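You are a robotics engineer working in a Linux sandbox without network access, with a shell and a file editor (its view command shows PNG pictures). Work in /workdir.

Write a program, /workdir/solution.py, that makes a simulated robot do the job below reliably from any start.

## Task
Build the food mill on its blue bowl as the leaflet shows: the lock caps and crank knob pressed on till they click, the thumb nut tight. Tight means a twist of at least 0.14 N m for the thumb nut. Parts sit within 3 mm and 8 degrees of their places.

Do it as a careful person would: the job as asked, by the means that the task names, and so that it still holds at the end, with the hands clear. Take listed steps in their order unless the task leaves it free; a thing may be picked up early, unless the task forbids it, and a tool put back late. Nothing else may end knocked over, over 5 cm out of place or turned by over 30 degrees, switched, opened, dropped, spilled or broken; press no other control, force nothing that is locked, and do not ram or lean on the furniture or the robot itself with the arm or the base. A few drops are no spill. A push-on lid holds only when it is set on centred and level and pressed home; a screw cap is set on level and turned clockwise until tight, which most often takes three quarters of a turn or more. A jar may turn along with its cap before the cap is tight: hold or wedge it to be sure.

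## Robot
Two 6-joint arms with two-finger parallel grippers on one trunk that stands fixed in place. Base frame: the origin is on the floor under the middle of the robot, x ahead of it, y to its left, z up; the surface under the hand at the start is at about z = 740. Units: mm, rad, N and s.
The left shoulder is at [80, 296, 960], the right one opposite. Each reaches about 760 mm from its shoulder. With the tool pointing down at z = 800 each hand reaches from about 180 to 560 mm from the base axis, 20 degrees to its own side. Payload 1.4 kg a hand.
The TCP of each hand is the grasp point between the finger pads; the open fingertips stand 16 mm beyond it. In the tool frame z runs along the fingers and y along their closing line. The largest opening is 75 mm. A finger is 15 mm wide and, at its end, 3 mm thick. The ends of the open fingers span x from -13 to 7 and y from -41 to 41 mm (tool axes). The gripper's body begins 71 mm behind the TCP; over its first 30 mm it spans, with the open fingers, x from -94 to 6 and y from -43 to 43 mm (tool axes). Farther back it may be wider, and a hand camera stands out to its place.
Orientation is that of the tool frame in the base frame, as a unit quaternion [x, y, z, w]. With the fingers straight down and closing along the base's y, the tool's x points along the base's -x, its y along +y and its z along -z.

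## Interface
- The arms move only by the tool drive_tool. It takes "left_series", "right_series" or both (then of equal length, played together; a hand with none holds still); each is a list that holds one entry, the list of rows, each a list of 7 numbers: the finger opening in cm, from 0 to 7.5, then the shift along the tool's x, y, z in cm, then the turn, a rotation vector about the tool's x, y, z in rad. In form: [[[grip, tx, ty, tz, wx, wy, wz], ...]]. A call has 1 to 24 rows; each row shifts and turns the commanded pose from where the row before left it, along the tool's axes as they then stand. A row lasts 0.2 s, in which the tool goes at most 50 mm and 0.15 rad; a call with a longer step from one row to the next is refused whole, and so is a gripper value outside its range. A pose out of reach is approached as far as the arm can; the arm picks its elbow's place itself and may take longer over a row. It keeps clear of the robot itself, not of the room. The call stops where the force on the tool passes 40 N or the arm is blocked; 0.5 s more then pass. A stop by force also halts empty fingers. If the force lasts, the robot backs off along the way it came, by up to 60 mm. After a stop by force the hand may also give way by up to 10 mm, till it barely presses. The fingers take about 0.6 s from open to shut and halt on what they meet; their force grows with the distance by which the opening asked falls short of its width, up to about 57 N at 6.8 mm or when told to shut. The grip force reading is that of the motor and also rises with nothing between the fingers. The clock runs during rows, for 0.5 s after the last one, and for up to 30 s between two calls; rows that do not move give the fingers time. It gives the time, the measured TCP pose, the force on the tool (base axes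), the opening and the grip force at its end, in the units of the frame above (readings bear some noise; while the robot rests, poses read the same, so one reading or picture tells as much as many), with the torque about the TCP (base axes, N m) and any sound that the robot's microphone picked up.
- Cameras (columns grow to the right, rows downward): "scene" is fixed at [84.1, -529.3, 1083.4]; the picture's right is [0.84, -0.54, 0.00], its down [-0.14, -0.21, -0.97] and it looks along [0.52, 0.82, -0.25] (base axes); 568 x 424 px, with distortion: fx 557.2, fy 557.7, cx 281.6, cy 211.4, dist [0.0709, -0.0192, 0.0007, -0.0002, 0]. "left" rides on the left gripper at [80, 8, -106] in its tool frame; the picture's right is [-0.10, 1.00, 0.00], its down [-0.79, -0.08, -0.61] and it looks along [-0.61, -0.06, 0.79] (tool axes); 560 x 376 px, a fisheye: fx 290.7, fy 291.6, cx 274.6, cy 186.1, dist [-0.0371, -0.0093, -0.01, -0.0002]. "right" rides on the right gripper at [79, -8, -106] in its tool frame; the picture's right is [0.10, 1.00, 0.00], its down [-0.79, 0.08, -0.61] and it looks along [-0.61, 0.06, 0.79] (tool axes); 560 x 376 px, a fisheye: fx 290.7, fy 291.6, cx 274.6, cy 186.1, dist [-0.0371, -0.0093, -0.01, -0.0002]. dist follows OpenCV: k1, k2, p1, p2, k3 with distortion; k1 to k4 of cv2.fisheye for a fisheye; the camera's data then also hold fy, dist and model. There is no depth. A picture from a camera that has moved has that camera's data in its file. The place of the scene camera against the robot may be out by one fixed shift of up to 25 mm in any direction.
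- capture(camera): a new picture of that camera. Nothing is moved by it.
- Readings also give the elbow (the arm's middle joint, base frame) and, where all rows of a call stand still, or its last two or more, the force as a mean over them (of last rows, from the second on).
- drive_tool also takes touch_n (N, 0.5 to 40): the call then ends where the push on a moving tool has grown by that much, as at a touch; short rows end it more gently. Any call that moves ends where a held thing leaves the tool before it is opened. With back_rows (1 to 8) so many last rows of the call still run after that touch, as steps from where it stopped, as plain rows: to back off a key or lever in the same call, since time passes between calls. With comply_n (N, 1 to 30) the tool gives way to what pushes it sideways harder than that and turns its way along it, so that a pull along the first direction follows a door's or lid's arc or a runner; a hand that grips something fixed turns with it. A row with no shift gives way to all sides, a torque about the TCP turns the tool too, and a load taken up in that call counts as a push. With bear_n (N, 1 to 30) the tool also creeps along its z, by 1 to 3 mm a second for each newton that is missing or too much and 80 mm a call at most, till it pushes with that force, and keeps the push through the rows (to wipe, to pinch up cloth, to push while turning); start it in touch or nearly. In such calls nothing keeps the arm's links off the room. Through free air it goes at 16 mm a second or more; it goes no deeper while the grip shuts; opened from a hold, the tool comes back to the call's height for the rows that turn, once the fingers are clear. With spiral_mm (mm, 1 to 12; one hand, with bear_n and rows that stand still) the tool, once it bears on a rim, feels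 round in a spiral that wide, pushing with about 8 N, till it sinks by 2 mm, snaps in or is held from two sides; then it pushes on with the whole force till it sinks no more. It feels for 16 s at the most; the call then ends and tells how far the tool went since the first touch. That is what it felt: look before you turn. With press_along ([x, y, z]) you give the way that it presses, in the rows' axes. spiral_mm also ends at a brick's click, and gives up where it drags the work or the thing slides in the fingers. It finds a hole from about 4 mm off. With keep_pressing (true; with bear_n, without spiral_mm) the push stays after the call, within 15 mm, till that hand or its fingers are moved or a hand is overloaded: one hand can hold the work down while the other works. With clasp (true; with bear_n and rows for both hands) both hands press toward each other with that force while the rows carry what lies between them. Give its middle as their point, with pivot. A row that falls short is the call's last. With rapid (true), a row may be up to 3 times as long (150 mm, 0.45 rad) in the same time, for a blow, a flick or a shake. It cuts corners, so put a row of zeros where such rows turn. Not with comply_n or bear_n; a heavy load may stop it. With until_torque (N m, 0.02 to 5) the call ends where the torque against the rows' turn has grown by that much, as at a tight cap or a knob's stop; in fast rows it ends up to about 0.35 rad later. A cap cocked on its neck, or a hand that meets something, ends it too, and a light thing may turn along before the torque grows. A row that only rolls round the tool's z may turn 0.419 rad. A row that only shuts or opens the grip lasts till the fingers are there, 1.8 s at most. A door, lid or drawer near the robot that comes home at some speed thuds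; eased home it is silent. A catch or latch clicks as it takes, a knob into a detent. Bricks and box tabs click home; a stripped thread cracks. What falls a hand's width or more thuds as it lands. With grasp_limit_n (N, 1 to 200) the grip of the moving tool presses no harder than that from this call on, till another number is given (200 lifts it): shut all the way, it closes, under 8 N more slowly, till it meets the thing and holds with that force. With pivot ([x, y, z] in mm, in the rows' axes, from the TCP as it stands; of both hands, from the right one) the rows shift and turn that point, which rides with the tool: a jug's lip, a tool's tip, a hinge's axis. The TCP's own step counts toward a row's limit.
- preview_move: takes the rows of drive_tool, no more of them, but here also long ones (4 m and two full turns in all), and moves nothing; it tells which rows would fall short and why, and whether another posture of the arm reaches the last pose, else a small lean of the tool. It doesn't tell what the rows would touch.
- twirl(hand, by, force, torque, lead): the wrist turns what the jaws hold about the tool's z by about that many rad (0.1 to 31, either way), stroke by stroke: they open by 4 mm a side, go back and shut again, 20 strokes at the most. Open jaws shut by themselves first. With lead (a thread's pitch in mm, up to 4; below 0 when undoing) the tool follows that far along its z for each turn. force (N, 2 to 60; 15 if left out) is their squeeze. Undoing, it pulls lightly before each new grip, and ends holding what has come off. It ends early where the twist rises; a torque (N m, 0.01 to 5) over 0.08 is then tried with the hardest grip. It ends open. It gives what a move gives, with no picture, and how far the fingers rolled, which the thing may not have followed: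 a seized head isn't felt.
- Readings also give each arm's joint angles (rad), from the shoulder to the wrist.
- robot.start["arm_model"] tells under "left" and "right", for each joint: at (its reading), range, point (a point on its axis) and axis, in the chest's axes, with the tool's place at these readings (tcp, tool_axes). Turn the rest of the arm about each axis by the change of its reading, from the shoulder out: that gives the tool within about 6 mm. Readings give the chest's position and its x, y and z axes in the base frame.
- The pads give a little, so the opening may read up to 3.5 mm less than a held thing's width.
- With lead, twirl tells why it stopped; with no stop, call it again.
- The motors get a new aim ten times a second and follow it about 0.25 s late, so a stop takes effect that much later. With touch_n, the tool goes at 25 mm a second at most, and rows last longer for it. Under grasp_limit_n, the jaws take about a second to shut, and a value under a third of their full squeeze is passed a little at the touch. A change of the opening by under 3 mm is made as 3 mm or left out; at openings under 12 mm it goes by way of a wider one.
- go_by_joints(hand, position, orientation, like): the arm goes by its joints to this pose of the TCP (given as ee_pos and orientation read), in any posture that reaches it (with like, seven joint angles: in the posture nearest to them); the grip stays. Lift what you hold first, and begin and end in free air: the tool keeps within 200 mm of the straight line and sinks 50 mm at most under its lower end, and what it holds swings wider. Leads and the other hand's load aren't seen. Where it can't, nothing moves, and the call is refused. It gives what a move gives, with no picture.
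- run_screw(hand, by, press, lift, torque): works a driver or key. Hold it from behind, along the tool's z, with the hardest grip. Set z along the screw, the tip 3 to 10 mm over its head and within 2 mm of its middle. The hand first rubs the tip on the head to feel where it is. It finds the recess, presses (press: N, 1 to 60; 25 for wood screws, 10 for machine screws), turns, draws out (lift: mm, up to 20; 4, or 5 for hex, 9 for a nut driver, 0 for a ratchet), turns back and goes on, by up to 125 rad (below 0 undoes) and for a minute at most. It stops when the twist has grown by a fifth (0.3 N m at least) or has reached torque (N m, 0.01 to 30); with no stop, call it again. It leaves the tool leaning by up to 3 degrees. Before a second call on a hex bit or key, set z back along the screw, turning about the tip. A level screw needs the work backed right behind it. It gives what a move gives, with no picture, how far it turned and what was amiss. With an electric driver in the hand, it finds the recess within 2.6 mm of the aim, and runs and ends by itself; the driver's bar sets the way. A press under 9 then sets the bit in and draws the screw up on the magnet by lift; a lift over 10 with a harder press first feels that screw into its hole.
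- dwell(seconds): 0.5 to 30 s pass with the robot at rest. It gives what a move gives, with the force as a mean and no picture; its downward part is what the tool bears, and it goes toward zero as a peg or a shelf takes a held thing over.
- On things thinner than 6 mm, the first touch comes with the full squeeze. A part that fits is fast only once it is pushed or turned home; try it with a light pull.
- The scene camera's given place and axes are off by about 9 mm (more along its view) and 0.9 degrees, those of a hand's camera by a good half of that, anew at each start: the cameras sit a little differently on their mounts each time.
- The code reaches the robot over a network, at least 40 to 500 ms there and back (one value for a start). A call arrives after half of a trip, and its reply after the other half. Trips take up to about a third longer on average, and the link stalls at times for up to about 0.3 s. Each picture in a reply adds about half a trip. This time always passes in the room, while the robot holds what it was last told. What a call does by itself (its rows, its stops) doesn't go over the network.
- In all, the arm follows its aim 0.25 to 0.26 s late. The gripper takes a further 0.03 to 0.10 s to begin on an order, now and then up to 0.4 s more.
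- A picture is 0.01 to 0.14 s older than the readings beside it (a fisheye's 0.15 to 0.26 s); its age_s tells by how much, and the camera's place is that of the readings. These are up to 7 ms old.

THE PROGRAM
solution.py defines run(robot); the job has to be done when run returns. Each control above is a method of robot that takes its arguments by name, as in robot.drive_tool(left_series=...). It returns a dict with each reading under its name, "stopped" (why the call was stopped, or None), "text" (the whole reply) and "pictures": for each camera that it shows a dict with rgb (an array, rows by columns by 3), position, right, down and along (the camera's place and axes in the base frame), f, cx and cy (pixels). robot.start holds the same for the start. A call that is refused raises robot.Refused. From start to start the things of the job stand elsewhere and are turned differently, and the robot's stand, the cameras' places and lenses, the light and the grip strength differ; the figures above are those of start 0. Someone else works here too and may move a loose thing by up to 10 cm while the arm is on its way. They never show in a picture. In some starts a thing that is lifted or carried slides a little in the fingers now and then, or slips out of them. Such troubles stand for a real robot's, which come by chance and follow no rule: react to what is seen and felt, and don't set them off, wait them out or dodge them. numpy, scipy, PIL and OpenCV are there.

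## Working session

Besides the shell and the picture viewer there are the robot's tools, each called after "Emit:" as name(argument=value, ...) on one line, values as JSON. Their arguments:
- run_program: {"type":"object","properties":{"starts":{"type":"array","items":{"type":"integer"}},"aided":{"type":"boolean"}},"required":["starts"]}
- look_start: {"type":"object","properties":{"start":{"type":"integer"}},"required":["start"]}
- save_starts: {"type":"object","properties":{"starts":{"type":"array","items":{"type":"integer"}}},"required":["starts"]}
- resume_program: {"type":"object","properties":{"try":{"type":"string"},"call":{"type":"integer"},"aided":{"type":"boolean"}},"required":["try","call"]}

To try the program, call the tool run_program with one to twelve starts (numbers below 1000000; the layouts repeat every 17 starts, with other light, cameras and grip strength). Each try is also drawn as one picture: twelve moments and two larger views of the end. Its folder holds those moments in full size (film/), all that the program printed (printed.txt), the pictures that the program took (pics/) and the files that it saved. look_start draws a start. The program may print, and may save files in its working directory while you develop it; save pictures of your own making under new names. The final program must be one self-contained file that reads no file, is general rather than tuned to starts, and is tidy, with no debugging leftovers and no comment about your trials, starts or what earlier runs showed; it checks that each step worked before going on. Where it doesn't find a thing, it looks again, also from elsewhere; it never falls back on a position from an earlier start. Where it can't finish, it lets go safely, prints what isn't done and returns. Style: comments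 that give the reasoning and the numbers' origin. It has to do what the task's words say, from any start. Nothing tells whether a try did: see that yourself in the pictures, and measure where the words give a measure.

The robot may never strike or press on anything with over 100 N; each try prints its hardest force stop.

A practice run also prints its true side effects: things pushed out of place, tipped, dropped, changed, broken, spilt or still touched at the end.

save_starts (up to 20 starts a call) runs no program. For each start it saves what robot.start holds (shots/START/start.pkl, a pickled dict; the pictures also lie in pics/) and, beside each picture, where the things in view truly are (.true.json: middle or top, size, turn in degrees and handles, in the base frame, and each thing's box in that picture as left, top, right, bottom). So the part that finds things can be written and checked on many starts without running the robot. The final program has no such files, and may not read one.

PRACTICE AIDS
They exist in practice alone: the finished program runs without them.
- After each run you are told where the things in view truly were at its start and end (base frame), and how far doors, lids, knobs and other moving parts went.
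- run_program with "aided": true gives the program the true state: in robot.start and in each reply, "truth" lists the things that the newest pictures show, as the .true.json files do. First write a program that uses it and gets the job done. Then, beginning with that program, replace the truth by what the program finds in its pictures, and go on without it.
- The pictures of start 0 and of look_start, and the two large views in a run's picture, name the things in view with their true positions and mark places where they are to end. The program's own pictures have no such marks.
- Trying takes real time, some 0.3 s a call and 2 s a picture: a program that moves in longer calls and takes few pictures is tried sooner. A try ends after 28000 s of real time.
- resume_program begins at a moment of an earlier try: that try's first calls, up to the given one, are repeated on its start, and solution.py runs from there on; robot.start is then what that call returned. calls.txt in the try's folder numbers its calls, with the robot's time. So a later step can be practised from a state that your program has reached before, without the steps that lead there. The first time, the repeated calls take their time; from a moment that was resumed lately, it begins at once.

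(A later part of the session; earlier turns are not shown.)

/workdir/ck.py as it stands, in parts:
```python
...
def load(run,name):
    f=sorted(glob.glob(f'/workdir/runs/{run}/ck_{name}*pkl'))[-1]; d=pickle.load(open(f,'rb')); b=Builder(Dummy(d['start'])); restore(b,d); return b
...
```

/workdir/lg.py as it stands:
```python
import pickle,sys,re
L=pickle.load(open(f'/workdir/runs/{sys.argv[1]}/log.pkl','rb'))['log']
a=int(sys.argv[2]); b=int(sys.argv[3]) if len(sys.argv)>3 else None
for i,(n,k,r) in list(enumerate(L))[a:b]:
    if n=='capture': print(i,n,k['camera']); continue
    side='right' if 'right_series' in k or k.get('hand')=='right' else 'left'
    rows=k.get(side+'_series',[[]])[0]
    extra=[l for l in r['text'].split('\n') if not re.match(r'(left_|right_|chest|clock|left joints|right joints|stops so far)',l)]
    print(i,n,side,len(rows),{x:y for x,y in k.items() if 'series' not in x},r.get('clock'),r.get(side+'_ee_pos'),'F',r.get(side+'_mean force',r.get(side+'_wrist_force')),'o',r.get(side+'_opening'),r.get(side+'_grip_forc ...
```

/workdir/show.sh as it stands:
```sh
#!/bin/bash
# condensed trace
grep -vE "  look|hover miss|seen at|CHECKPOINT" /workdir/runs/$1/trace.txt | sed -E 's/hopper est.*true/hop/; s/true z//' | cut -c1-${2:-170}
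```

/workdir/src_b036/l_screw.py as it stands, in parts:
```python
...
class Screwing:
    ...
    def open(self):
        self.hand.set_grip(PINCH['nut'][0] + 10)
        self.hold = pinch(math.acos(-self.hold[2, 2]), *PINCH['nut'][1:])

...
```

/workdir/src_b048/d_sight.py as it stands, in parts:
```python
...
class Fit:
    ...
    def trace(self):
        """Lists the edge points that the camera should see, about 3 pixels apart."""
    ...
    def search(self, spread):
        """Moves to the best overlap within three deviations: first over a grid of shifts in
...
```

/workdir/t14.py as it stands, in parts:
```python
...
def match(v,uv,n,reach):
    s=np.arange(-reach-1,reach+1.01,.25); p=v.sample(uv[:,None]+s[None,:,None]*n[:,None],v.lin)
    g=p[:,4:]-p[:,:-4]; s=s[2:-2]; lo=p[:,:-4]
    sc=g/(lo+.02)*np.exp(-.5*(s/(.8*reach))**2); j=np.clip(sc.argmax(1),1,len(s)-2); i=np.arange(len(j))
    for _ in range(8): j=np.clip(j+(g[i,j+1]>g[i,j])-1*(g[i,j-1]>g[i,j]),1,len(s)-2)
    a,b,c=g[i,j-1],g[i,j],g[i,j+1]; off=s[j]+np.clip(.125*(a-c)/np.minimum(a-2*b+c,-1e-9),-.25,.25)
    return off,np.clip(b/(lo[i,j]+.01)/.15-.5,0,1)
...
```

```bash
cd /workdir; cat dev/debug.py dev/debug2.py; grep -n "" runs/048_start128/trace.txt | sed -n '/CHECKPOINT ck_7_511/,+70p' | cut -c1-220
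```

```text
import pickle, time
np.set_printoptions(precision=2, suppress=True, linewidth=200)
TRUE={'mill bowl':'bowl','mill hopper':'hopper','sieve disc':'disc','mill rotor':'rotor','rotor spring':'spring','spring collar':'collar','mill bridge':'bridge','lock cap':'cap','mill crank':'crank','thumb nut':'nut','crank knob':'knob'}
def true_pose(t):
    T=frame(rot_z(t['yaw']*DEG),[t['centre'][0],t['centre'][1],TABLE]); n=TRUE[t['name']]
    if n=='crank': T=T@shift(-22)
    if n=='knob': T=T@frame(rot_z(math.pi))@frame(rot_y(math.pi/2),[-15.75,0,11])
    return T
class Recorder:
    def __init__(s,robot): s.robot=robot; s.start=robot.start; s.log=[]; s.previews=[]; s.Refused=robot.Refused; s.truth={}; s.count=0; s.note(robot.start)
    def note(s,r):
        s.newest=r.get('truth',getattr(s,'newest',[]))
        for t in r.get('truth',[]): s.truth[(t['name'],tuple(t['centre']))]=t
    def __getattr__(s,name):
        def f(**kw):
            r=getattr(s.robot,name)(**kw); s.count+=1
            if name=='preview_move':
                s.previews.append(r['text'])
                return r
            slim={k:v for k,v in r.items() if k!='pictures'}
            if name=='capture':
                with open('pictures.tmp','ab') as h: pickle.dump(r['pictures'],h)
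            s.log.append((name,kw,slim)); s.note(r); return r
        return f
    def save(s): pickle.dump(dict(start=s.start,log=s.log,previews=s.previews),open('log.pkl','wb'))
def overlay(view,fits,k=2):
    im=cv2.resize(np.uint8(255*(view.rgb[:,:,::-1]/255)**0.75),None,fx=k,fy=k,interpolation=cv2.INTER_CUBIC)
    for th,f in fits.items():
        if len(f.X)==0: continue
        uv=view.pixel(apply(f.pose,f.X)); col=(0,255,0) if getattr(f,'good',True) else (0,0,255)
        for p in uv: cv2.circle(im,tuple(np.int32(((p+.5)*k-.5)*8)),6,col,-1,cv2.LINE_AA,3)
        cv2.putText(im,'%.2f'%f.match,tuple(np.int32(uv.min(0)*k)),0,.4,(255,0,0))
    return im
def sheet(ims,n,fn='v/a.png'):
    ims=list(ims)
    while len(ims)%n: ims.append(ims[0]*0)
    cv2.imwrite(fn,np.vstack([np.hstack(ims[i:i+n]) for i in range(0,len(ims),n)]))
def init_truth(cell,truths,noise=0):
    free=list(cell.parts)
    for t in truths:
        if t['name'] not in TRUE: continue
        p=next((p for p in free if p.name==TRUE[t['name']]),None)
        if p is None: continue
        free.remove(p); T=true_pose(t)
        cell.belief.put(p,None,T,np.full(6,1e-3)); cell.belief.loosen(p,spreads((2,2,.15),(.1,.1,2)),shift(*T[:3,3]))
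def replay(run):
    """cell with a fake robot, and the run's views"""
    L=pickle.load(open(f'/workdir/runs/{run}/log.pkl','rb'))
    class R: start=L['start']
    cell=Cell(R); V=[]; T={}
    for t in L['start'].get('truth',[]): T[(t['name'],tuple(t['centre']))]=t
    for i,(n,k,r) in enumerate(L['log']):
        for t in r.get('truth',[]): T[(t['name'],tuple(t['centre']))]=t
        if n=='capture':
            R.capture=lambda **kw:r; v=getattr(cell,k['camera']).photograph(); v.truth=r.get('truth'); v.index=i; V.append(v)
        else:
            for h in cell.hands: h.take_in(r)
    return cell,V,list(T.values())
import os,sys,types
def film(cell):
    """keeps an overlay of every look"""
    if hasattr(Cell,'_m'): return
    Cell._m=Cell.measure; os.makedirs('ov',exist_ok=True)
    def measure(self,view,things):
        fits=Cell._m(self,view,things); n=len(self.robot.log)
        cv2.imwrite('ov/%04d_%s.jpg'%(n,view.hand.side),overlay(view,fits),[1,92]); return fits
    Cell.measure=measure
def tell(cell,*names):
    for p in cell.parts:
        if p.name in names:
            c=apply(p.pose,p.shape.middle); ts=[t for t in cell.robot.newest if TRUE.get(t['name'])==p.name]
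            t=min(ts,key=lambda t:norm(t['centre']-c)) if ts else None
            print('   [%d]'%len(cell.robot.log),p.name,'est',c,'yaw %.1f tilt %.1f foot %.1f'%(yaw_of(p.pose)/DEG,tilt_of(p.pose)/DEG,p.pose[2,3]),'| true',t and (t['centre'],t['yaw'],t['tilt'],t['foot_top_z']))
def dump_cell(cell):
    ix=lambda n: None if n is None else cell.belief.nodes.index(n)
    d=dict(P=cell.belief.P,start=cell.robot.start0,n=cell.robot.base+cell.robot.count,nodes=[],clutter=[(c.spread,c.height,T) for c,T in cell.clutter],wall=cell.wall)
    for n in cell.belief.nodes:
        if isinstance(n,Hand): d['nodes'].append(dict(errors=n.errors,slack_at=n.slack_at,aim=n.aim,grip=n.grip,load=ix(n.load),state=(n.state.read,n.state.q,n.state.opening)))
        else: d['nodes'].append(dict(local=n.local,parent=ix(n.parent),known=n.known))
    return d
def checkpoint(cell,name):
    d=dump_cell(cell); pickle.dump(d,open('ck_%s.pkl'%name,'wb')); print('CHECKPOINT',name,'call',d['n'])
def begin(robot,ck=None):
    rec=Recorder(robot); rec.start0=robot.start; rec.base=0
    if ck:
        d=pickle.load(open(ck,'rb')); rec.start=rec.start0=d['start']; rec.base=d['n']
    cell=Cell(rec); film(cell)
    if ck:
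        cell.belief.P=d['P']; N=cell.belief.nodes; cell.wall=d['wall']; cell.clutter=[(Shape(rod(r,0,h)),T) for r,h,T in d['clutter']]
        for n,e in zip(N,d['nodes']):
            for k,v in e.items():
                if k in('load','parent'): v=None if v is None else N[v]
                if k=='state': v=Reading(*v)
                setattr(n,k,v)
    return cell
def aided_survey(cell):
    Porter(cell).park(cell.right)
    for hand,sg in zip(cell.hands,(1,-1)):
        for x,y,g in ((380,330,75),(560,330,35),(520,100,75),(360,100,35)) if sg>0 else ((380,-150,75),(580,-120,35),(520,60,75),(380,60,35)):
            cell.go_see(hand,np.array([x,y,TABLE]),300,(12 if x>450 else -5)*DEG,g)
            cell.views=getattr(cell,'views',[])+[hand.photograph()]
        Porter(cell).park(hand)
    init_truth(cell,list(cell.robot.truth.values()))
    for v in cell.views:
        cell.measure_fingers(v); eye=v.hand.camera.pose_at(v.states)
        th=[p for p in cell.parts if p.known and angle_between(p.pose[:3,3]-eye[:3,3],eye[:3,2])<50*DEG and norm(p.pose[:3,3]-eye[:3,3])<420]
        th.sort(key=lambda p:-p.shape.radius/norm(p.pose[:3,3]-eye[:3,3])); cell.measure(v,th)
    for t in cell.robot.truth.values():
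        if t['name'] not in TRUE and 'leaflet' not in t['name']: cell.clutter.append((Shape(rod(max(t['size'][:2])/2,0,t['size'][2])),shift(*t['centre'][:2],TABLE)))
    cell.wall=max(p.pose[1,3]+p.shape.spread for p in cell.parts)+45

def extra(r):
    import re
    return [l for l in r['text'].split('\n') if not re.match(r'(left_|right_|chest|clock|left joints|right joints|stops so far)',l)] or ''
def lower(P,hand,goal,heights,wait=2,**kw):
    part=hand.load
    for h in heights:
        T=P.tool_for(hand,raised(goal(),h))
        r=hand.drive(hand.keeping_lag(hand.straight(T,4)),wait,**kw)
        print('  lower',h,'at',apply(inv(goal()),part.pose[:3,3]),'F',hand.force,'lag',hand.chain.pose(hand.aim)[:3,3]-hand.state.read[:3,3],extra(r))
    return apply(inv(goal()),part.pose[:3,3])[2]
def spiral(hand,goal,force=8,mm=4):
    r=hand.drive([],2,bear_n=force,spiral_mm=mm,press_along=(hand.pose[:3,:3].T@-UP).tolist())
    print('  spiral at',apply(inv(goal()),hand.load.pose[:3,3]),'F',hand.force,r['clock'],extra(r))
    return apply(inv(goal()),hand.load.pose[:3,3])[2]
def watch(cell,point,things,dist=200,pitch=62):
    cell.go_see(cell.right,point,dist,pitch*DEG,75); cell.look(cell.right,things)
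import functools, inspect
class Stop(Exception): pass
def nm(x):
    if isinstance(x,Thing): return x.name
    if isinstance(x,Hand): return x.side[0]
    if isinstance(x,(float,np.floating)): return '%.2f'%x
    if isinstance(x,(int,str,bool,np.bool_)) or x is None: return str(x)
    if isinstance(x,(list,tuple)) and len(x)<10: return '['+','.join(nm(y) for y in x)+']'
    return '.'
def say(*a): print('[%d]'%len(REC.log),*a,file=LOG); LOG.flush()
def hook(cls,name,after=None,before=None):
    f=getattr(cls,name)
    @functools.wraps(f)
    def g(self,*a,**k):
        if before: before(self,*a,**k)
        r=f(self,*a,**k)
        if after: after(self,r,*a,**k)
        return r
    setattr(cls,name,g)
def truth_of(name,near=None):
    ts=[t for t in REC.newest if TRUE.get(t['name'])==name]
    return None if not ts else ts[0] if near is None else min(ts,key=lambda t:norm(t['centre']-near))
def tr(p):
    t=truth_of(p.name,p.middle)
    return '%s est %s y%.0f t%.1f z%.1f'%(p.name,p.middle.round(1),yaw_of(p.pose)/DEG,tilt_of(p.pose)/DEG,p.pose[2,3])+(' true %s y%.0f t%d z%.0f'%(np.int32(t['centre']),t['yaw'],t['tilt'],t['foot_top_z'][0]) if t else '')
def dump(b):
    c=b.cell; N=c.belief.nodes; ix=lambda n:None if n is None else N.index(n)
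    d=dict(P=c.belief.P,start=REC.start0,n=REC.base+REC.count,nodes=[],clutter=[vars(x) for x,_ in c.clutter],cell={k:v for k,v in vars(c).items() if isinstance(v,(int,float,np.floating))},
           tints={h.side:t for h,t in b.finder.table_tints.items()},done=[ix(p) for p in b.done],shaken=b.shaken)
    for n in N:
        e={k:v for k,v in vars(n).items() if k not in('belief','chain','cell','cache','camera','shape','hold')}
        for k in('load','parent'):
            if k in e: e[k]=ix(e[k])
        if 'state' in e: e['state']=(n.state.read,n.state.q,n.state.opening)
        d['nodes'].append(e)
    return d
def mark(b,name):
    d=dump(b); pickle.dump(d,open('ck_%s.pkl'%name,'wb')); say('CHECKPOINT',name,'call',d['n'],'cpu %.0f'%time.process_time(),'peak %d MB'%(__import__('resource').getrusage(0).ru_maxrss/1e3),'clock',[r.get('clock') for n,k,r in REC.log if 'clock' in r][-1:])
def restore(b,d):
    c=b.cell; N=c.belief.nodes; c.belief.P=d['P']; vars(c).update(d['cell']); c.clutter=[]
    for v in d['clutter']:
        x=Clutter.__new__(Clutter); vars(x).update(v); c.clutter.append((x,np.eye(4)))
    b.finder.table_tints={getattr(c,s):t for s,t in d['tints'].items()}; b.done=[N[i] for i in d['done']]; b.done+=[p for p in c.parts[:1] if p not in b.done]; b.shaken=d.get('shaken',False)
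    for n,e in zip(N,d['nodes']):
        for k,v in e.items():
            if k in('load','parent'): v=None if v is None else N[v]
            if k=='state': v=Reading(*v)
            setattr(n,k,v)
    for p in b.done[1:]:
        if p.seat is None: p.seat=p.local.copy()
    c.clicked=False
def instrument():
    os.makedirs('ov',exist_ok=True)
    def looked(s,v,hand,things=()):
        cv2.imwrite('ov/%04d_%s.jpg'%(len(REC.log),hand.side),overlay(v,v.fits),[1,90])
        say('  look',hand.side[0],' '.join('%s:%.2f%s'%(p.name[:3],f.match,'' if f.good else '!') for p,f in v.fits.items()))
    hook(Cell,'look',looked)
    def called(s,r,control,**k):
        if control=='preview_move': return
        e=[l for l in (extra(r) or []) if l and not l.startswith(('picture','left:','right:','left camera','right camera'))] if control!='capture' else []
        if e: say('  !!',str(e)[:400])
    hook(Cell,'call',called)
    hook(Finder,'survey',lambda s,r:say('survey front %.0f wall %.0f missing'%(s.cell.front,s.cell.wall),[p.name for p in s.cell.parts if not p.known]))
    hook(Finder,'search',None,lambda s,p,*a,**k:say('SEARCH',p.name))
    hook(Finder,'find',lambda s,r,p,*a,**k:s.cell.clutter and say(' find',r,tr(p)))
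    hook(Porter,'pick',lambda s,r,h,p,hold,*a:say(' picked',h.side,'open',h.state.opening,'slid',(twist_of(hold.tool@p.local)/spreads(1,1)).round(1)),
         lambda s,h,p,hold,*a:say(' pick',h.side,'pitch %.0f'%(np.arccos(min(1,-hold.at(p.pose)[2,2]))/DEG),tr(p)))
    hook(Porter,'hover',lambda s,r,h,pose,w:say('  hover miss',(h.load.pose[:3,3]-pose[:3,3]).round(1),'F',h.force))
    hook(Cell,'admit_surprise',lambda s,r,h,t,mm:say('  SURPRISE',h.side[0],t.name))
    hook(Builder,'look_twice',lambda s,r,p:(lambda c:say('  seen at',(p.pose[:3,3]-c.pose[:3,3]).round(1) if p.name not in('cap','knob') else (inv(c.pose)@p.pose)[:3,3].round(1),'tilt %.1f'%(tilt_of(p.pose)/DEG),'play %.2f'%(s.hand.errors[24]/DEG)))(s.carrier(p)))
    hook(Porter,'lower',lambda s,r,h,pose:say(' lower',h.load.name,'-> %.1f'%r,'at',(h.load.pose[:3,3]-pose[:3,3]).round(1),'F',h.force))
    hook(Builder,'press',lambda s,r,*a:say(' pressed',s.cell.clicked,[x[2].get('left_mean force') for x in REC.log[-4:]]))
    hook(Builder,'check_seat',lambda s,r,p:say(' left',tr(p),'|',tr(s.cell.part('hopper'))))
    hook(Porter,'feel',lambda s,r,h,pose:say(' feel',h.load.name,'-> %.1f'%r,'at',(h.load.pose[:3,3]-pose[:3,3]).round(1),'F',h.force))
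    def crankinfo(s,r):
        y=lambda n:(truth_of(n) or {}).get('yaw',np.nan); c=s.cell
        say(' crank askew %.1f (true %.0f)'%(r/DEG,wrap(y('crank')-y('rotor'),60)),'crank %.0f/%.0f rotor %.0f/%.0f'%(yaw_of(c.part('crank').pose)/DEG,y('crank'),yaw_of(c.part('rotor').pose)/DEG,y('rotor')),'sd %.1f'%(math.sqrt(c.belief.spread(c.part('rotor'),c.part('crank'))[5,5])/DEG),'nut-rot %.0f'%wrap(y('nut')-y('rotor'),360))
    hook(Builder,'find_crank',crankinfo)
    hook(Builder,'find_mill',lambda s,r:say(' mill',tr(s.cell.part('hopper' if len(s.done)>1 else 'bowl'))))
    hook(Builder,'press_top',None,lambda s,p:say(' PRESS TOP'))
    hook(Cell,'take',None,lambda s,h,share,path,*a:share<0.8 and say(' tight way',h.side,'%.2f'%share))
    hook(Screwing,'tighten',None,lambda s,lo,hi,f:(say(' friction %.3f pitch %.0f'%(f,math.acos(-s.hold[2,2])/DEG)),mark(s.builder,'tighten')))
    hook(Screwing,'widest',lambda s,r,side:say('  widest %.0f'%(r/DEG)))
    Setback.__init__=lambda s,t:(Exception.__init__(s,t),say('SETBACK',t) if not 'turn is out' in t else 0)[0]
    hook(Builder,'withdraw',None,lambda s,h,blind:say('WITHDRAW',h.side,nm(h.load),blind))
    hook(Builder,'mount',None,lambda s,p:(say('==',p.name),mark(s,'%d_%d'%(s.cell.parts.index(p),len(REC.log)))))
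    hook(Screwing,'run',None,lambda s:mark(s.builder,'screw'))
    hook(Screwing,'stroke',lambda s,r,to,push,*a:say('  stroke',push,np.array(r),'F',REC.log[-4][2]['left_wrist_force']))
    def nutinfo(s,r):
        y=lambda n:(truth_of(n) or {}).get('yaw',np.nan)
        say('  nut over rotor %.1f'%s.nut.local[2,3],'true z',(truth_of('nut') or {}).get('foot_top_z'),'nut-rot %.0f rot %.0f crank %.0f (%.0f) bowl %.0f'%(wrap(y('nut')-y('rotor'),360),y('rotor'),y('crank'),wrap(y('crank')-y('rotor'),60),y('bowl')),tr(s.cell.part('hopper')))
    hook(Screwing,'measure',nutinfo)
def start(robot,ck=None):
    global REC,LOG
    REC=Recorder(robot); REC.start0=robot.start; REC.base=0; LOG=open('trace.txt','w')
    if ck:
        d=pickle.load(open(ck,'rb')); REC.start=REC.start0=d['start']; REC.base=d['n']
    instrument(); b=Builder(REC)
    if ck: restore(b,d)
    return b
def finish():
    if os.path.exists('pictures.tmp'):
        with open('pictures.tmp','rb') as h:
            for n,k,r in REC.log:
                if n=='capture': r['pictures']=pickle.load(h)
        os.remove('pictures.tmp')
    REC.save()
```

```bash
cd /workdir; grep -n "CHECKPOINT 7_511" runs/048_start128/trace.txt; sed -n '/CHECKPOINT 7_511/,+75p' runs/048_start128/trace.txt | cut -c1-200; python lg.py 048_start128 511 560 | cut -c1-220
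```

```text
214:[511] CHECKPOINT 7_511 call 683 cpu 79 peak 240 MB clock [700.7]
[511] CHECKPOINT 7_511 call 683 cpu 79 peak 240 MB clock [700.7]
[515]   look l bow:0.81 hop:0.95 bri:0.00! cra:0.84 kno:0.93 cap:0.89
[515]  pick left pitch 28 cap est [337.8 242.4 748.2] y-0 t0.0 z740.0 true [338 244 748] y1 t0 z740
[517]   look l bow:0.81 hop:0.77! bri:0.00! cra:0.85 cap:0.86
[519]   look l bow:0.86 hop:0.84! bri:0.00! cra:0.85 cap:0.76
[528]   look l bow:0.80 hop:0.92 bri:0.00! cra:0.80 cap:0.86
[528]  picked left open 15.6 slid [-1.1  0.2 -0.1  0.5  1.3 -0. ]
[532]   look l bow:0.00! bri:0.89 hop:0.90 cap:0.91
[535]   look r bow:0.90 bri:0.93 hop:0.86 cap:0.93
[538]   look l bow:0.00! bri:0.90 hop:0.88 cap:0.76
[540]   look r bow:0.83! bri:0.90 hop:0.87 cap:0.95
[540]   seen at [-63.7   7.   91.5] tilt 3.6 play 0.27
[544]   hover miss [0.4 0.  0.5] F [ 3.83 -2.02  0.08]
[545]   look l bow:0.00! bri:0.35! hop:0.78 cap:0.80
[547]   SURPRISE r cap
[547]   look r bow:0.54! bri:0.93 hop:0.70 cap:0.74
[547]   seen at [-71.5  -4.1  95.2] tilt 0.1 play -0.52
[548]   hover miss [-0.2  0.  -0.6] F [ 3.38 -1.9   0.49]
[550]   look l bow:0.00! bri:0.33! hop:0.81 cap:0.88
[551]   look r bow:0.96 bri:0.91 hop:0.84 cap:0.95
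[551]   seen at [-73.4  -0.   95.2] tilt 0.6 play -0.50
[555]  lower cap -> 6.3 at [-0.5 -2.2  5. ] F [-0.88  0.24  4.82]
[560]  pressed False [[-0.15, -1.51, 14.56], [-0.05, -0.95, 17.96], [-1.02, -0.78, 21.54], [-2.69, 1.93, -0.01]]
[561]   !! ['heard: thud']
[565]   SURPRISE l cap
[565]   look l bri:0.27! hop:0.73 cap:0.69
[567]   SURPRISE r cap
[567]   look r bow:0.91 bri:0.86 hop:0.77 cap:0.74
[567]  left cap est [535.7  21.9 873.7] y-13 t0.4 z865.5 true [524 -26 748] y-103 t89 z736 | hopper est [481.4  71.3 830.3] y138 t0.1 z784.2 true [490  68 830] y-31 t0 z784
[567]  PRESS TOP
[570]   SURPRISE l cap
[570]   look l bow:0.00! hop:0.78 bri:0.29! cap:0.69
[573]   look l bow:0.00! hop:0.56 bri:0.21! cap:0.47
[590]  pressed False [[1.18, -4.12, 3.91], [0.74, -4.12, 3.49], [0.8, -3.8, 3.45], [0.55, -0.26, -1.16]]
[591] SETBACK the cap does not click
[591] WITHDRAW left None False
[594] WITHDRAW right None False
[598] == cap
[598] CHECKPOINT 7_598 call 790 cpu 85 peak 240 MB clock [811.3]
[602]   look l bow:0.32! hop:0.73 bri:0.21!
[605]   look l bow:0.87 hop:0.74 bri:0.35!
[605]  mill hopper est [490.2  66.5 830.3] y150 t0.1 z784.2 true [490  69 830] y-30 t0 z784
[608]   look l hop:0.92 bri:0.85 bow:0.00! cap:0.57
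[609]   look l bow:0.00! bri:0.91 hop:0.90 cap:0.61
[611]   look r hop:0.00! cap:0.00!
[614]   look l bow:0.00! bri:0.91 hop:0.88 cap:0.65
[617]   look l bow:0.00! bri:0.91 hop:0.86 cap:0.73
[617] SETBACK the cap sits -6.1 mm high and leans by 6 degrees
[617] WITHDRAW left None False
[621] WITHDRAW right None False
[625] == cap
[625] CHECKPOINT 7_625 call 828 cpu 87 peak 240 MB clock [836.5]
[628]   look l bow:0.86 hop:0.87 bri:0.91
[631]   look l bow:0.90 hop:0.85 bri:0.85
[631]  mill hopper est [490.3  66.  830.2] y150 t0.1 z784.1 true [490  69 830] y-30 t0 z784
[634]   look l hop:0.86 bri:0.92 bow:0.00! cap:0.59
[635]   SURPRISE l cap
[635]   look l bow:0.00! bri:0.94 hop:0.88 cap:0.80
[637]   look r hop:0.00! cap:0.00!
[640]   look l bow:0.00! bri:0.96 hop:0.90 cap:0.63
[643]   SURPRISE l cap
[643]   look l bow:0.00! bri:0.93 hop:0.83 cap:0.75
[643] SETBACK the cap sits -8.9 mm high and leans by 11 degrees
[643] WITHDRAW left None False
[647] WITHDRAW right None False
[651] == cap
[651] CHECKPOINT 7_651 call 865 cpu 88 peak 240 MB clock [862.1]
[654]   look l bow:0.88 hop:0.86 bri:0.92
[656]   look l bow:0.83 hop:0.86 bri:0.84
[656]  mill hopper est [491.1  66.5 830.2] y150 t0.1 z784.1 true [490  69 830] y-30 t0 z784
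[659]   look l hop:0.86 bri:0.90 bow:0.00! cap:0.63
[660]   look l bow:0.00! bri:0.93 hop:0.83 cap:0.75
[662]   look r hop:0.00! cap:0.00!
[665]   look l bow:0.00! bri:0.92 hop:0.91 cap:0.69
[667]   look l bow:0.00! bri:0.86 hop:0.90 cap:0.75
[667] SETBACK the cap sits -8.7 mm high and leans by 17 degrees
511 drive_tool right 18 {} 706.0 [316.1, -406.9, 919.3] F [0.9, -0.5, -0.9] o 75.0 0.1 
512 drive_tool left 17 {} 711.0 [307.5, 233.9, 854.9] F [-0.25, 0.25, 0.69] o 74.8 0.1 
513 capture left
514 capture left
515 drive_tool left 6 {} 715.0 [333.0, 243.0, 812.3] F [-0.42, -0.58, 1.02] o 44.8 0.2 
516 capture left
517 drive_tool left 4 {} 716.6 [333.6, 241.7, 781.1] F [-0.05, 0.08, 0.62] o 40.8 0.1 
518 capture left
519 drive_tool left 4 {} 718.4 [331.5, 239.6, 768.0] F [0.25, 0.2, 1.51] o 40.8 0.1 
520 drive_tool left 3 {} 719.6 [333.8, 240.7, 768.6] F [-1.16, 0.37, 0.94] o 40.8 0.2 
521 drive_tool left 3 {} 720.8 [333.9, 242.7, 768.3] F [0.57, -0.72, 0.41] o 40.8 0.0 
522 drive_tool left 3 {} 722.0 [333.0, 240.3, 768.1] F [0.3, 0.7, 0.81] o 40.8 0.0 
523 drive_tool left 1 {'grasp_limit_n': 200} 723.1 [334.4, 240.7, 768.8] F [-1.28, 0.57, 1.0] o 15.6 58.8 
524 drive_tool left 1 {} 723.9 [334.5, 240.7, 768.8] F [-1.25, -0.05, 1.01] o 15.6 58.5 
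525 drive_tool left 4 {} 725.3 [335.1, 240.8, 805.3] F [-0.1, -0.05, -0.96] o 15.6 59.1 
526 capture left
527 capture left
528 drive_tool left 13 {} 730.0 [462.2, 140.6, 958.3] F [-2.0, 1.1, -1.2] o 15.6 58.8 
529 drive_tool left 13 {} 733.2 [533.5, 10.6, 932.1] F [-3.97, 2.19, -0.9] o 15.6 59.4 
530 capture left
531 capture left
532 drive_tool right 17 {} 738.0 [431.6, -40.2, 918.6] F [0.09, -0.27, 1.16] o 75.0 0.0 
533 capture right
534 capture right
535 drive_tool left 4 {} 739.9 [527.2, 18.3, 907.1] F [2.84, -1.69, 0.77] o 15.6 59.2 
536 capture left
537 capture left
538 capture right
539 capture right
540 drive_tool left 4 {} 742.1 [543.1, 15.7, 914.3] F [1.04, -0.85, -0.19] o 15.6 58.9 
541 drive_tool left 3 {} 743.4 [539.7, 14.5, 912.4] F [4.14, -2.21, 0.34] o 15.6 58.9 
542 drive_tool left 3 {} 744.6 [536.5, 15.4, 912.3] F [3.88, -1.96, 0.39] o 15.6 59.0 
543 drive_tool left 3 {} 745.9 [535.3, 14.0, 912.4] F [3.83, -2.02, 0.08] o 15.6 59.0 
544 capture left
545 capture right
546 capture right
547 drive_tool left 3 {} 747.8 [533.3, 9.9, 911.9] F [3.38, -1.9, 0.49] o 15.6 58.8 
548 capture left
549 capture left
550 capture right
551 drive_tool left 3 {} 749.8 [534.8, 8.0, 913.9] F [-1.86, 1.75, -0.15] o 15.6 58.9 
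552 drive_tool left 3 {} 751.0 [533.5, 9.6, 908.7] F [-0.01, 0.2, 0.9] o 15.6 59.1 
553 drive_tool left 3 {} 752.2 [533.4, 8.9, 904.3] F [-3.17, 1.39, 0.6] o 15.6 58.3 
554 drive_tool left 3 {} 753.5 [534.6, 10.3, 903.1] F [-0.88, 0.24, 4.82] o 15.6 58.6 
555 drive_tool left 4 {} 754.9 [530.9, 12.4, 894.2] F [-2.49, 0.33, 6.58] o 15.6 58.7 
556 drive_tool left 4 {} 756.3 [529.3, 13.4, 892.0] F [-0.15, -1.51, 14.56] o 15.6 59.0 
557 drive_tool left 4 {} 757.7 [528.0, 13.5, 890.2] F [-0.05, -0.95, 17.96] o 15.6 59.3 
558 drive_tool left 4 {} 759.2 [526.5, 14.4, 886.9] F [-1.02, -0.78, 21.54] o 15.6 58.8 
559 drive_tool left 5 {} 760.8 [534.6, 6.7, 902.1] F [-2.69, 1.93, -0.01] o 15.6 58.9 
```

```bash
cd /workdir; grep -n "left bridge" runs/048_start128/trace.txt | cut -c1-220; cat ov.py; python ov.py 048_start128 538 540 545 547 550 551
```

```text
212:[511]  left bridge est [490.6  71.8 860.4] y-43 t0.1 z855.3 true [490  74 860] y-43 t0 z855 | hopper est [491.3  71.9 830.3] y136 t0.0 z784.2 true [491  75 830] y-43 t0 z784
import sys,glob,cv2,numpy as np
run=sys.argv[1]; ims=[]; full=sys.argv[2]=='f'
for n in sys.argv[2+full:]:
    f=glob.glob(f'/workdir/runs/{run}/ov/%04d_*.jpg'%int(n))[0]; im=cv2.imread(f)
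    im=cv2.resize(im[:,40:1080],None,fx=.66,fy=.66,interpolation=cv2.INTER_AREA) if full else im[0:500,230:890].copy()
    cv2.putText(im,n,(5,20),0,.7,(0,0,255),2); ims.append(im)
k=min(len(ims),2) if len(ims)<=4 else 3
while len(ims)%k: ims.append(ims[0]*0)
im=np.vstack([np.hstack(ims[i:i+k]) for i in range(0,len(ims),k)])
if k==3: im=cv2.resize(im,None,fx=.7,fy=.7,interpolation=cv2.INTER_AREA)
cv2.imwrite('/workdir/v/a.png',im)
```

View /workdir/v/a.png

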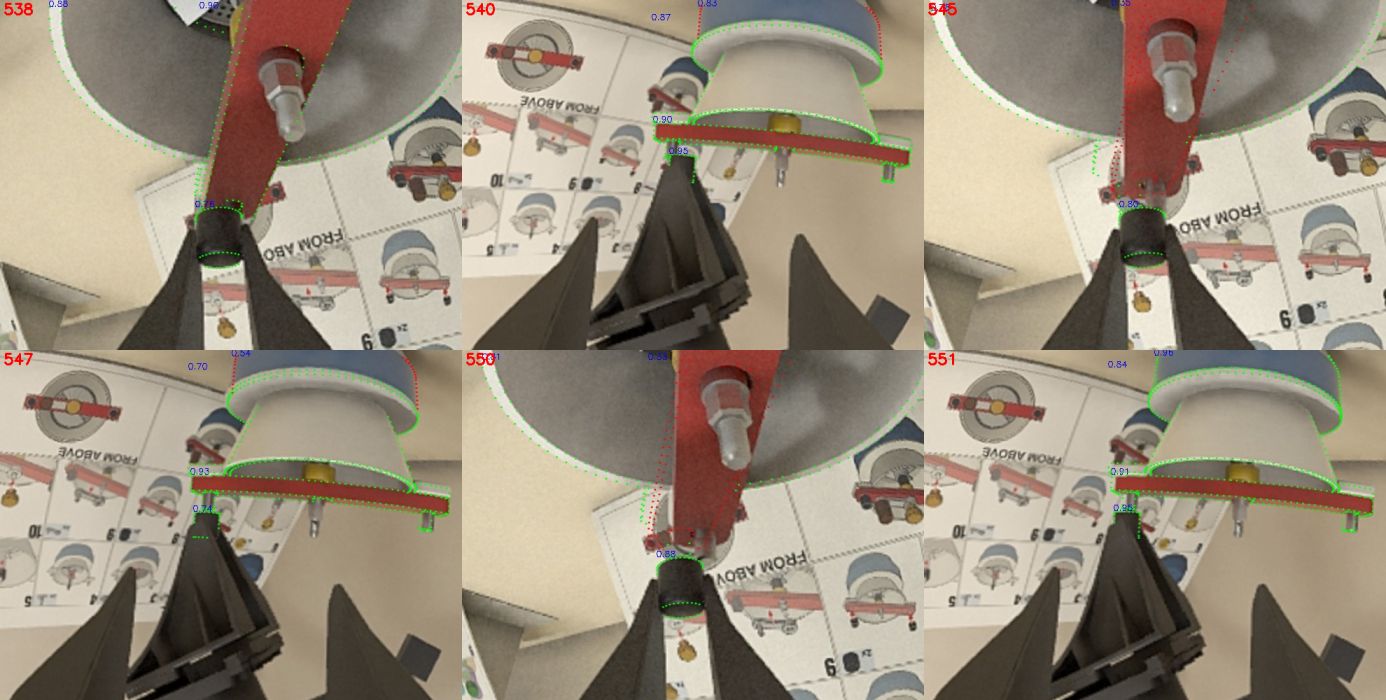

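```bash
cd /workdir; cp -r src src_c049; cat > t98.py <<'E'
import glob,re,numpy as np,collections
H={'hopper':44+10,'disc':3+10,'rotor':3+26,'spring':34+65,'collar':54+45,'bridge':71+34,'cap':81+11,'crank':77.5+21,'nut':95.5+4,'knob':6+19.5}
D=collections.defaultdict(list); bad=[]
for f in sorted(glob.glob('runs/04[0-8]_*/trace.txt')):
    name=None; first=False; ins=False
    for l in open(f):
        m=re.match(r'\[\d+\] == (\w+)',l)
        if m: name=m[1]; first=True; ins=False
        if 'picked' in l: ins=True
        if ' lower ' in l: ins=False
        m=re.search(r'seen at \[(.*?)\]',l)
        if m and first:
            v=np.array(m[1].split(),float); first=False
            off=np.hypot(abs(v[0])-73*(name=='cap')-48*(name=='knob'),v[1])
            D[name].append((v[2]-H[name],off,f[5:-10]))
        if ins and name in('cap','crank','nut','knob') and re.search(r'bri:0\.[1-5]\d!',l): bad.append((f[5:-10],name,l.strip()))
for n,d in D.items():
    z=np.array([x[0] for x in d]); o=np.array([x[1] for x in d])
    print(n,len(d),'z over meet: min %.1f p5 %.1f med %.1f'%(z.min(),np.percentile(z,5),np.median(z)),'off med %.1f p95 %.1f max %.1f'%(np.median(o),np.percentile(o,95),o.max()),[(x[2][4:],round(x[0],1),round(x[1],1)) for x in sorted(d)[:3]])
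print(len(bad)); 
for b in bad[:40]: print(b)
E
python t98.py; ./show.sh 048_start120 190 | sed -n '/== crank/,$p' | head -70
```

```text
hopper 59 z over meet: min 2.2 p5 3.2 med 7.4 off med 1.6 p95 4.3 max 8.8 [('start116', np.float64(2.2), np.float64(8.8)), ('start96', np.float64(2.8), np.float64(2.3)), ('start94', np.float64(3.0), np.float64(2.9))]
disc 59 z over meet: min 3.6 p5 6.5 med 9.6 off med 2.0 p95 3.8 max 4.8 [('start82', np.float64(3.6), np.float64(1.1)), ('start108', np.float64(5.0), np.float64(0.7)), ('start116', np.float64(6.0), np.float64(0.9))]
rotor 57 z over meet: min 1.3 p5 4.7 med 8.5 off med 1.8 p95 4.8 max 6.4 [('start80', np.float64(1.3), np.float64(4.9)), ('start97', np.float64(2.1), np.float64(2.3)), ('start94', np.float64(4.3), np.float64(2.0))]
spring 58 z over meet: min 1.8 p5 2.3 med 7.4 off med 1.4 p95 4.7 max 5.4 [('start97', np.float64(1.8), np.float64(4.9)), ('start114', np.float64(1.9), np.float64(4.3)), ('start103', np.float64(2.2), np.float64(4.7))]
collar 57 z over meet: min 1.8 p5 3.2 med 8.2 off med 2.5 p95 4.5 max 5.7 [('start97', np.float64(1.8), np.float64(4.5)), ('start121', np.float64(2.0), np.float64(0.8)), ('start81', np.float64(2.2), np.float64(4.3))]
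bridge 57 z over meet: min 2.6 p5 3.7 med 9.8 off med 1.3 p95 2.6 max 6.6 [('start121', np.float64(2.6), np.float64(1.8)), ('start87', np.float64(2.6), np.float64(2.2)), ('start128', np.float64(2.8), np.float64(0.0))]
cap 114 z over meet: min -3.4 p5 0.2 med 7.5 off med 1.5 p95 10.4 max 12.1 [('start76', np.float64(-3.4), np.float64(11.5)), ('start73', np.float64(-2.3), np.float64(12.0)), ('start89', np.float64(-2.1), np.float64(11.8))]
crank 56 z over meet: min 1.4 p5 1.7 med 7.2 off med 2.4 p95 5.0 max 6.0 [('start124', np.float64(1.4), np.float64(4.9)), ('start88', np.float64(1.7), np.float64(3.0)), ('start122', np.float64(1.7), np.float64(3.4))]
nut 54 z over meet: min 1.0 p5 1.9 med 8.2 off med 2.9 p95 5.9 max 7.3 [('start111', np.float64(1.0), np.float64(4.7)), ('start112', np.float64(1.3), np.float64(3.3)), ('start77', np.float64(1.8), np.float64(6.8))]
knob 49 z over meet: min 5.1 p5 7.1 med 8.3 off med 1.5 p95 3.8 max 5.6 [('start71', np.float64(5.1), np.float64(1.5)), ('start99', np.float64(5.9), np.float64(2.5)), ('start82', np.float64(7.0), np.float64(1.0))]
15
('040_start76', 'cap', '[564]   look l bow:0.00! bri:0.36! hop:0.79 cap:0.75')
('040_start76', 'cap', '[571]   look l bow:0.00! bri:0.25! hop:0.76 cap:0.73')
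('040_start80', 'knob', '[1207]   look l bow:0.00! hop:0.92 bri:0.20! cra:0.78 kno:0.84')
('041_start82', 'cap', '[545]   look l bri:0.45! hop:0.80 cap:0.81')
('041_start82', 'cap', '[555]   look l bri:0.41! hop:0.84 cap:0.62')
('041_start82', 'cap', '[565]   look l bri:0.40! hop:0.81 cap:0.83')
('041_start91', 'knob', '[1066]   look l bow:0.00! hop:0.91 bri:0.47! cra:0.78 kno:0.98')
('041_start91', 'knob', '[1072]   look l bow:0.00! hop:0.83 bri:0.39! cra:0.79 kno:0.88')
('041_start91', 'knob', '[1076]   look l bow:0.00! hop:0.82 bri:0.41! cra:0.68 kno:0.85')
('041_start91', 'knob', '[1084]   look l bow:0.00! hop:0.79 bri:0.40! cra:0.55 kno:0.91')
('044_start117', 'knob', '[923]   look r bow:0.74 hop:0.85 bri:0.33! kno:0.91')
('048_start118', 'knob', '[935]   look l hop:0.92 bri:0.47! cra:0.80 kno:0.86')
('048_start118', 'knob', '[948]   look l bow:0.00! hop:0.80 bri:0.54! cra:0.84 kno:0.83')
('048_start128', 'cap', '[545]   look l bow:0.00! bri:0.35! hop:0.78 cap:0.80')
('048_start128', 'cap', '[550]   look l bow:0.00! bri:0.33! hop:0.81 cap:0.88')
[718] == crank
[722]  pick left pitch 45 crank est [356.9 449.1 753.1] y-119 t0.2 z740.2 true [360 448 753] y-118 t0 z740
[736]  picked left open 18.7 slid [  0.1   0.5  -0.8   0.9  -0.  -11.6]
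[737]   !! ['heard: thud', 'stopped in row 17 (left hand): the held thing left the tool; the commanded pose is now the measured one']
[737] SETBACK the left arm was stopped: stopped in row 17 (left hand): the held thing left the tool; the commanded pose is now the measured one
[737] WITHDRAW left crank False
[741] WITHDRAW right None False
[745] == crank
[751]  mill hop [516 151 830] y133 t0 z784
[751] SEARCH crank
[761]  find False crank est [378.9 393.1 753. ] y-138 t0.0 z740.0 true [408 454 750] y69 t90 z737
[783]  find True crank est [ 295. -238.  750.] y-90 t89.9 z750.9 true [408 454 750] y69 t90 z737
[805]  find False crank est [ 295. -238.  750.] y-90 t89.9 z750.9 true [408 454 750] y69 t90 z737
[805] SETBACK the crank is nowhere to be seen
[805] WITHDRAW left None False
[809] WITHDRAW right None False
[813] == crank
[820]  mill hop [516 151 830] y133 t0 z784
[820] SEARCH crank
[843]  find False crank est [ 295.  -238.1  750. ] y-90 t89.9 z750.9 true [408 454 750] y69 t90 z737
[861]  find False crank est [ 295.  -238.1  750. ] y-90 t89.9 z750.9 true [408 454 750] y69 t90 z737
[861] SETBACK the crank is nowhere to be seen
[861] WITHDRAW left None False
[865] WITHDRAW right None False
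[869] == crank
[876]  mill hop [516 151 830] y133 t0 z784
[876] SEARCH crank
[899]  find False crank est [ 295.  -238.1  750. ] y-90 t89.9 z750.9 true [408 454 750] y69 t90 z737
[916]  find True crank est [401.6 451.2 749.9] y69 t90.0 z750.9 true [408 454 750] y69 t90 z737
[924]  pick left pitch 35 crank est [401.4 454.1 749.8] y69 t90.0 z750.9 true [408 454 750] y69 t90 z737
[936]  picked left open 9.8 slid [-1.   0.9  0.1  0.4 -0.7 -6.3]
[937]   !! ['stopped in row 18 (left hand): the held thing left the tool; the commanded pose is now the measured one']
[937] SETBACK the left arm was stopped: stopped in row 18 (left hand): the held thing left the tool; the commanded pose is now the measured one
[937] WITHDRAW left crank False
[941] WITHDRAW right None False
```

```bash
cd /workdir; cat > t99.py <<'E'
import glob,re,pickle,numpy as np
np.set_printoptions(precision=1,suppress=True,linewidth=200)
for f in sorted(glob.glob('runs/04[0-8]_*/trace.txt')):
    name=None; first=False; hits=[]
    for l in open(f):
        m=re.match(r'\[\d+\] == (\w+)',l)
        if m: name=m[1]; first=True
        m=re.search(r'\[(\d+)\]   seen at \[(.*?)\]',l)
        if m and first:
            v=np.array(m[2].split(),float); first=False
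            if name=='cap' and v[2]<93.5: hits.append((int(m[1]),v))
    if hits:
        L=pickle.load(open(f.replace('trace.txt','log.pkl'),'rb'))['log']
        for n,v in hits:
            ix=[i for i in range(n) if 'left_series' in L[i][1]]
            a,b,c=ix[-3:]; J=lambda i:np.degrees(np.array(L[i][2]['left_joint angles']))
            d=ix[-1]; nx=[i for i in range(n,n+8) if 'left_series' in L[i][1]][0]
            print(f[5:-10],v,'q',J(b),'travel',J(b)-J(a),'line',J(c)-J(b),'next',J(nx)-J(c),np.array(L[c][1]['left_series'][0])[:,1:].sum(0)*[10,10,10,57,57,57])
        del L
E
timeout 500 python t99.py
```

```text
040_start73 [61.2  2.4 89.7] q [16.6 47.2  0.  55.7 42.3 92.4 -6.3] travel [-25.   25.    0.  -71.7  33.4 -26.6 -49.7] line [ 0.1 -1.9  0.   8.7 -6.3 -0.8 -1.3] next [-0.1 -0.4  0.   1.2 -2.1 -0.5  0. ] [ 7.7 -4.4 13.   0.8 -2.3  1. ]
040_start76 [61.7  2.  88.6] q [19.7 43.   0.  63.9 37.3 87.2 -0.1] travel [ -9.8  39.1   0.  -90.9  51.4   7.5  10.8] line [-0.2 -2.7  0.  10.1 -7.7  0.1  0.5] next [-0.1 -0.4  0.   0.3 -1.5  0.1  0. ] [ 9.1  3.6  9.9 -0.3 -3.4 -0.6]
041_start82 [-61.8   3.7  90. ] q [23.4 43.6  0.  62.1 39.7 90.2  2.4] travel [-12.8  19.1   0.  -64.6  44.1   3.5   4. ] line [-0.4 -2.5  0.  10.2 -7.5  0.1  0.4] next [ 0.  -0.5  0.   1.3 -1.9  0.1  0.3] [13.3  4.5 12.9 -0.1 -2.3 -0.7]Traceback (most recent call last):
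  File "/workdir/t99.py", line 13, in <module>
    L=pickle.load(open(f.replace('trace.txt','log.pkl'),'rb'))['log']
                  ~~~~^^^^^^^^^^^^^^^^^^^^^^^^^^^^^^^^^^^^^^^
FileNotFoundError: [Errno 2] No such file or directory: 'runs/041_start87/log.pkl'
```

```bash
cd /workdir; cat > t100.py <<'E'
import glob,re,pickle,numpy as np,os,collections
np.set_printoptions(precision=1,suppress=True,linewidth=200)
D=collections.defaultdict(list)
for f in sorted(glob.glob('runs/04[348]_*/trace.txt')):
    if not os.path.exists(f.replace('trace.txt','log.pkl')): continue
    L=pickle.load(open(f.replace('trace.txt','log.pkl'),'rb'))['log']
    name=None; first=False; a=None
    for l in open(f):
        m=re.match(r'\[\d+\] == (\w+)',l)
        if m: name=m[1]; first=True
        m=re.search(r'\[(\d+)\]   seen at',l)
        if m and first: a=int(m[1]); first=False
        m=re.search(r'\[(\d+)\]   hover miss',l)
        if m and a:
            ix=[i for i in range(a-8,int(m[1])) if 'left_series' in L[i][1]]; ix=[i for i in ix if i<a][-1:]+[i for i in ix if i>=a]
            P=np.array([L[i][2]['left_ee_pos'] for i in ix]); P-=P[-1]; a=None
            D[name].append((P[1:,2].min(),f[5:-10],[(round(float(np.hypot(*p[:2])),1),round(float(p[2]),1)) for p in P[:4]]))
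    del L
for n,d in D.items():
    d.sort(); print(n,len(d),'lowest',np.array([x[0] for x in d[:6]]))
    for x in d[:2]: print('    ',x[1],x[2])
print([x[2] for x in D['cap'] if x[2][0][0]>6])
E
timeout 550 python t100.py
```

```text
hopper 36 lowest [-4.5 -3.6 -3.4 -3.2 -2.3 -2. ]
     048_start121 [(6.2, 6.1), (5.8, -4.5), (2.8, -2.6), (3.1, -1.7)]
     044_start115 [(2.4, 4.2), (2.2, -3.6), (2.5, 0.5), (3.1, 0.2)]
disc 35 lowest [-6.3 -6.2 -5.4 -5.1 -5.1 -5. ]
     044_start107 [(3.0, 9.5), (0.7, -6.3), (3.1, -3.5), (3.4, -0.6)]
     043_start98 [(3.8, 7.4), (3.1, -6.2), (1.4, -3.2), (0.9, -1.3)]
rotor 34 lowest [-7.  -3.  -2.8 -2.5 -1.7 -1.6]
     043_start104 [(2.0, 4.4), (2.3, -7.0), (1.6, -4.5), (2.1, -3.9)]
     048_start128 [(2.0, 7.4), (2.7, -3.0), (2.1, -1.8), (1.9, -1.6)]
spring 35 lowest [-4.5 -4.1 -3.9 -3.7 -3.6 -3.4]
     044_start116 [(1.4, 5.3), (0.7, -4.5), (1.4, -2.3), (1.5, -0.7)]
     048_start125 [(1.1, 3.7), (0.6, -4.1), (0.4, -2.8), (1.3, -0.8)]
collar 34 lowest [-4.5 -3.2 -3.1 -2.2 -2.  -1.9]
     043_start98 [(2.7, 5.5), (2.6, -4.5), (2.9, -1.5), (2.8, -0.6)]
     043_start96 [(5.1, 5.2), (2.1, -2.1), (1.9, -1.0), (2.3, 1.2)]
bridge 34 lowest [-2.2 -1.5 -1.5 -1.4 -1.3 -1.3]
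     044_start114 [(1.5, 1.7), (2.6, -0.1), (1.5, -0.4), (1.7, -2.0)]
     043_start104 [(6.4, 5.4), (1.5, 0.0), (1.1, -1.5), (0.9, -1.4)]
cap 68 lowest [-4.9 -4.3 -3.8 -3.2 -3.  -2.8]
     044_start107 [(5.5, 3.7), (3.6, -4.9), (1.8, -1.2), (1.9, -4.2)]
     048_start120 [(3.2, 5.0), (2.5, -4.3), (1.8, -2.2), (1.5, -1.3)]
crank 33 lowest [-3.1 -3.  -3.  -2.7 -2.7 -2.4]
     044_start109 [(4.5, 3.8), (2.3, 0.5), (1.2, -1.5), (1.0, -3.1)]
     044_start111 [(2.1, 3.7), (2.5, -2.2), (2.4, -0.1), (1.1, 0.0)]
nut 31 lowest [-3.3 -2.8 -2.4 -2.2 -2.1 -1.4]
     048_start124 [(2.9, 5.7), (2.9, -3.1), (2.1, -3.3), (2.6, -2.0)]
     048_start125 [(1.7, 9.6), (2.0, -0.3), (0.5, -0.7), (1.7, -2.8)]
knob 31 lowest [-2.7 -2.4 -2.1 -1.9 -1.9 -1.2]
     043_start102 [(1.5, 3.2), (2.4, -1.5), (2.9, -2.4), (3.4, -2.3)]
     043_start104 [(2.5, 3.1), (3.8, -1.6), (2.2, -2.0), (2.2, -2.2)]
[[(9.4, -2.3), (2.9, 0.4), (2.1, -0.9), (4.8, 4.3)], [(9.2, -5.3), (8.0, 1.9), (4.4, 0.0), (1.8, -0.1)], [(289.7, 132.0), (289.4, 131.0), (290.4, 220.3), (2.5, 25.9)], [(7.5, -0.4), (0.0, 0.0)]]
```

```bash
cd /workdir; cat > t101.py <<'E'
import glob,re
for f in sorted(glob.glob('runs/0[34]*_*/trace.txt')):
    if int(f[5:8])<36: continue
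    pk=''; pd=''
    for l in open(f):
        if ' pick ' in l: pk=' '.join(l.split()[2:6])
        if ' picked ' in l: pd=' '.join(l.split()[3:5])
        if '!!' in l and ('thud' in l or 'left the tool' in l): print(f[5:-10],l.split()[0],pk,pd,'THUD' if 'thud' in l else '', 'left' if 'left the tool' in l else '')
E
python t101.py; python ov.py 048_start120 f 724 726 736 924 2>/dev/null || ls runs/048_start120/ov | sed -n '/072/,/094/p' | tr '\n' ' '
```

```text
036_start46 [105] right pitch 30 disc open 10.6  left
036_start46 [724] left pitch 38 crank open 21.4  left
036_start46 [752] left pitch 22 crank open 20.2  left
036_start50 [1053] left pitch 46 nut open 25.4 THUD 
037_start58 [1037] left pitch 22 knob open 20.9  left
037_start64 [373] left pitch 40 bridge open 20.7  left
037_start68 [265] left pitch 22 spring open 14.6  left
038_start18 [73] left pitch 22 spring open 14.5 THUD 
038_start21 [314] right pitch 34 disc open 3.3  left
038_start24 [260] left pitch 22 nut open 25.5 THUD 
038_start29 [308] left pitch 22 knob open 21.0 THUD 
038_start33 [63] left pitch 22 spring open 14.3 THUD 
038_start33 [156] left pitch 22 cap open 16.0 THUD 
039_start21 [259] left pitch 0 nut open 25.6  left
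039_start22 [38] left pitch 22 cap open 15.6 THUD 
040_start72 [587] left pitch 28 nut open 18.6  left
040_start76 [736] left pitch 22 nut open 25.5  left
041_start88 [112] right pitch 50 disc open 3.2  left
043_start104 [681] left pitch 22 cap open 15.6 THUD left
043_start94 [312] left pitch 22 collar open 20.6 THUD left
043_start99 [467] left pitch 34 cap open 15.7 THUD left
044_start107 [104] right pitch 40 disc open 3.4  left
044_start109 [109] right pitch 22 disc open 3.3  left
044_start111 [633] left pitch 45 crank open 21.4 THUD left
044_start111 [740] left pitch 22 nut open 19.2  left
044_start112 [924] left pitch 30 knob open 25.6  left
048_start120 [143] right pitch 28 disc open 3.2  left
048_start120 [737] left pitch 45 crank open 18.7 THUD left
048_start120 [937] left pitch 35 crank open 9.8  left
048_start123 [108] right pitch 45 disc open 10.5  left
048_start123 [205] left pitch 34 disc open 10.5  left
048_start127 [90] right pitch 34 disc open 3.2  left
048_start127 [213] left pitch 34 rotor open 9.9  left
048_start128 [561] left pitch 28 cap open 15.6 THUD 
0722_left.jpg 0726_left.jpg 0729_left.jpg 0736_left.jpg 0748_left.jpg 0751_left.jpg 0786_right.jpg 0789_right.jpg 0817_left.jpg 0820_left.jpg 0873_left.jpg 0876_left.jpg 0920_left.jpg 0923_left.jpg 0927_left.jpg 0930_left.jpg 0936_left.jpg 
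```

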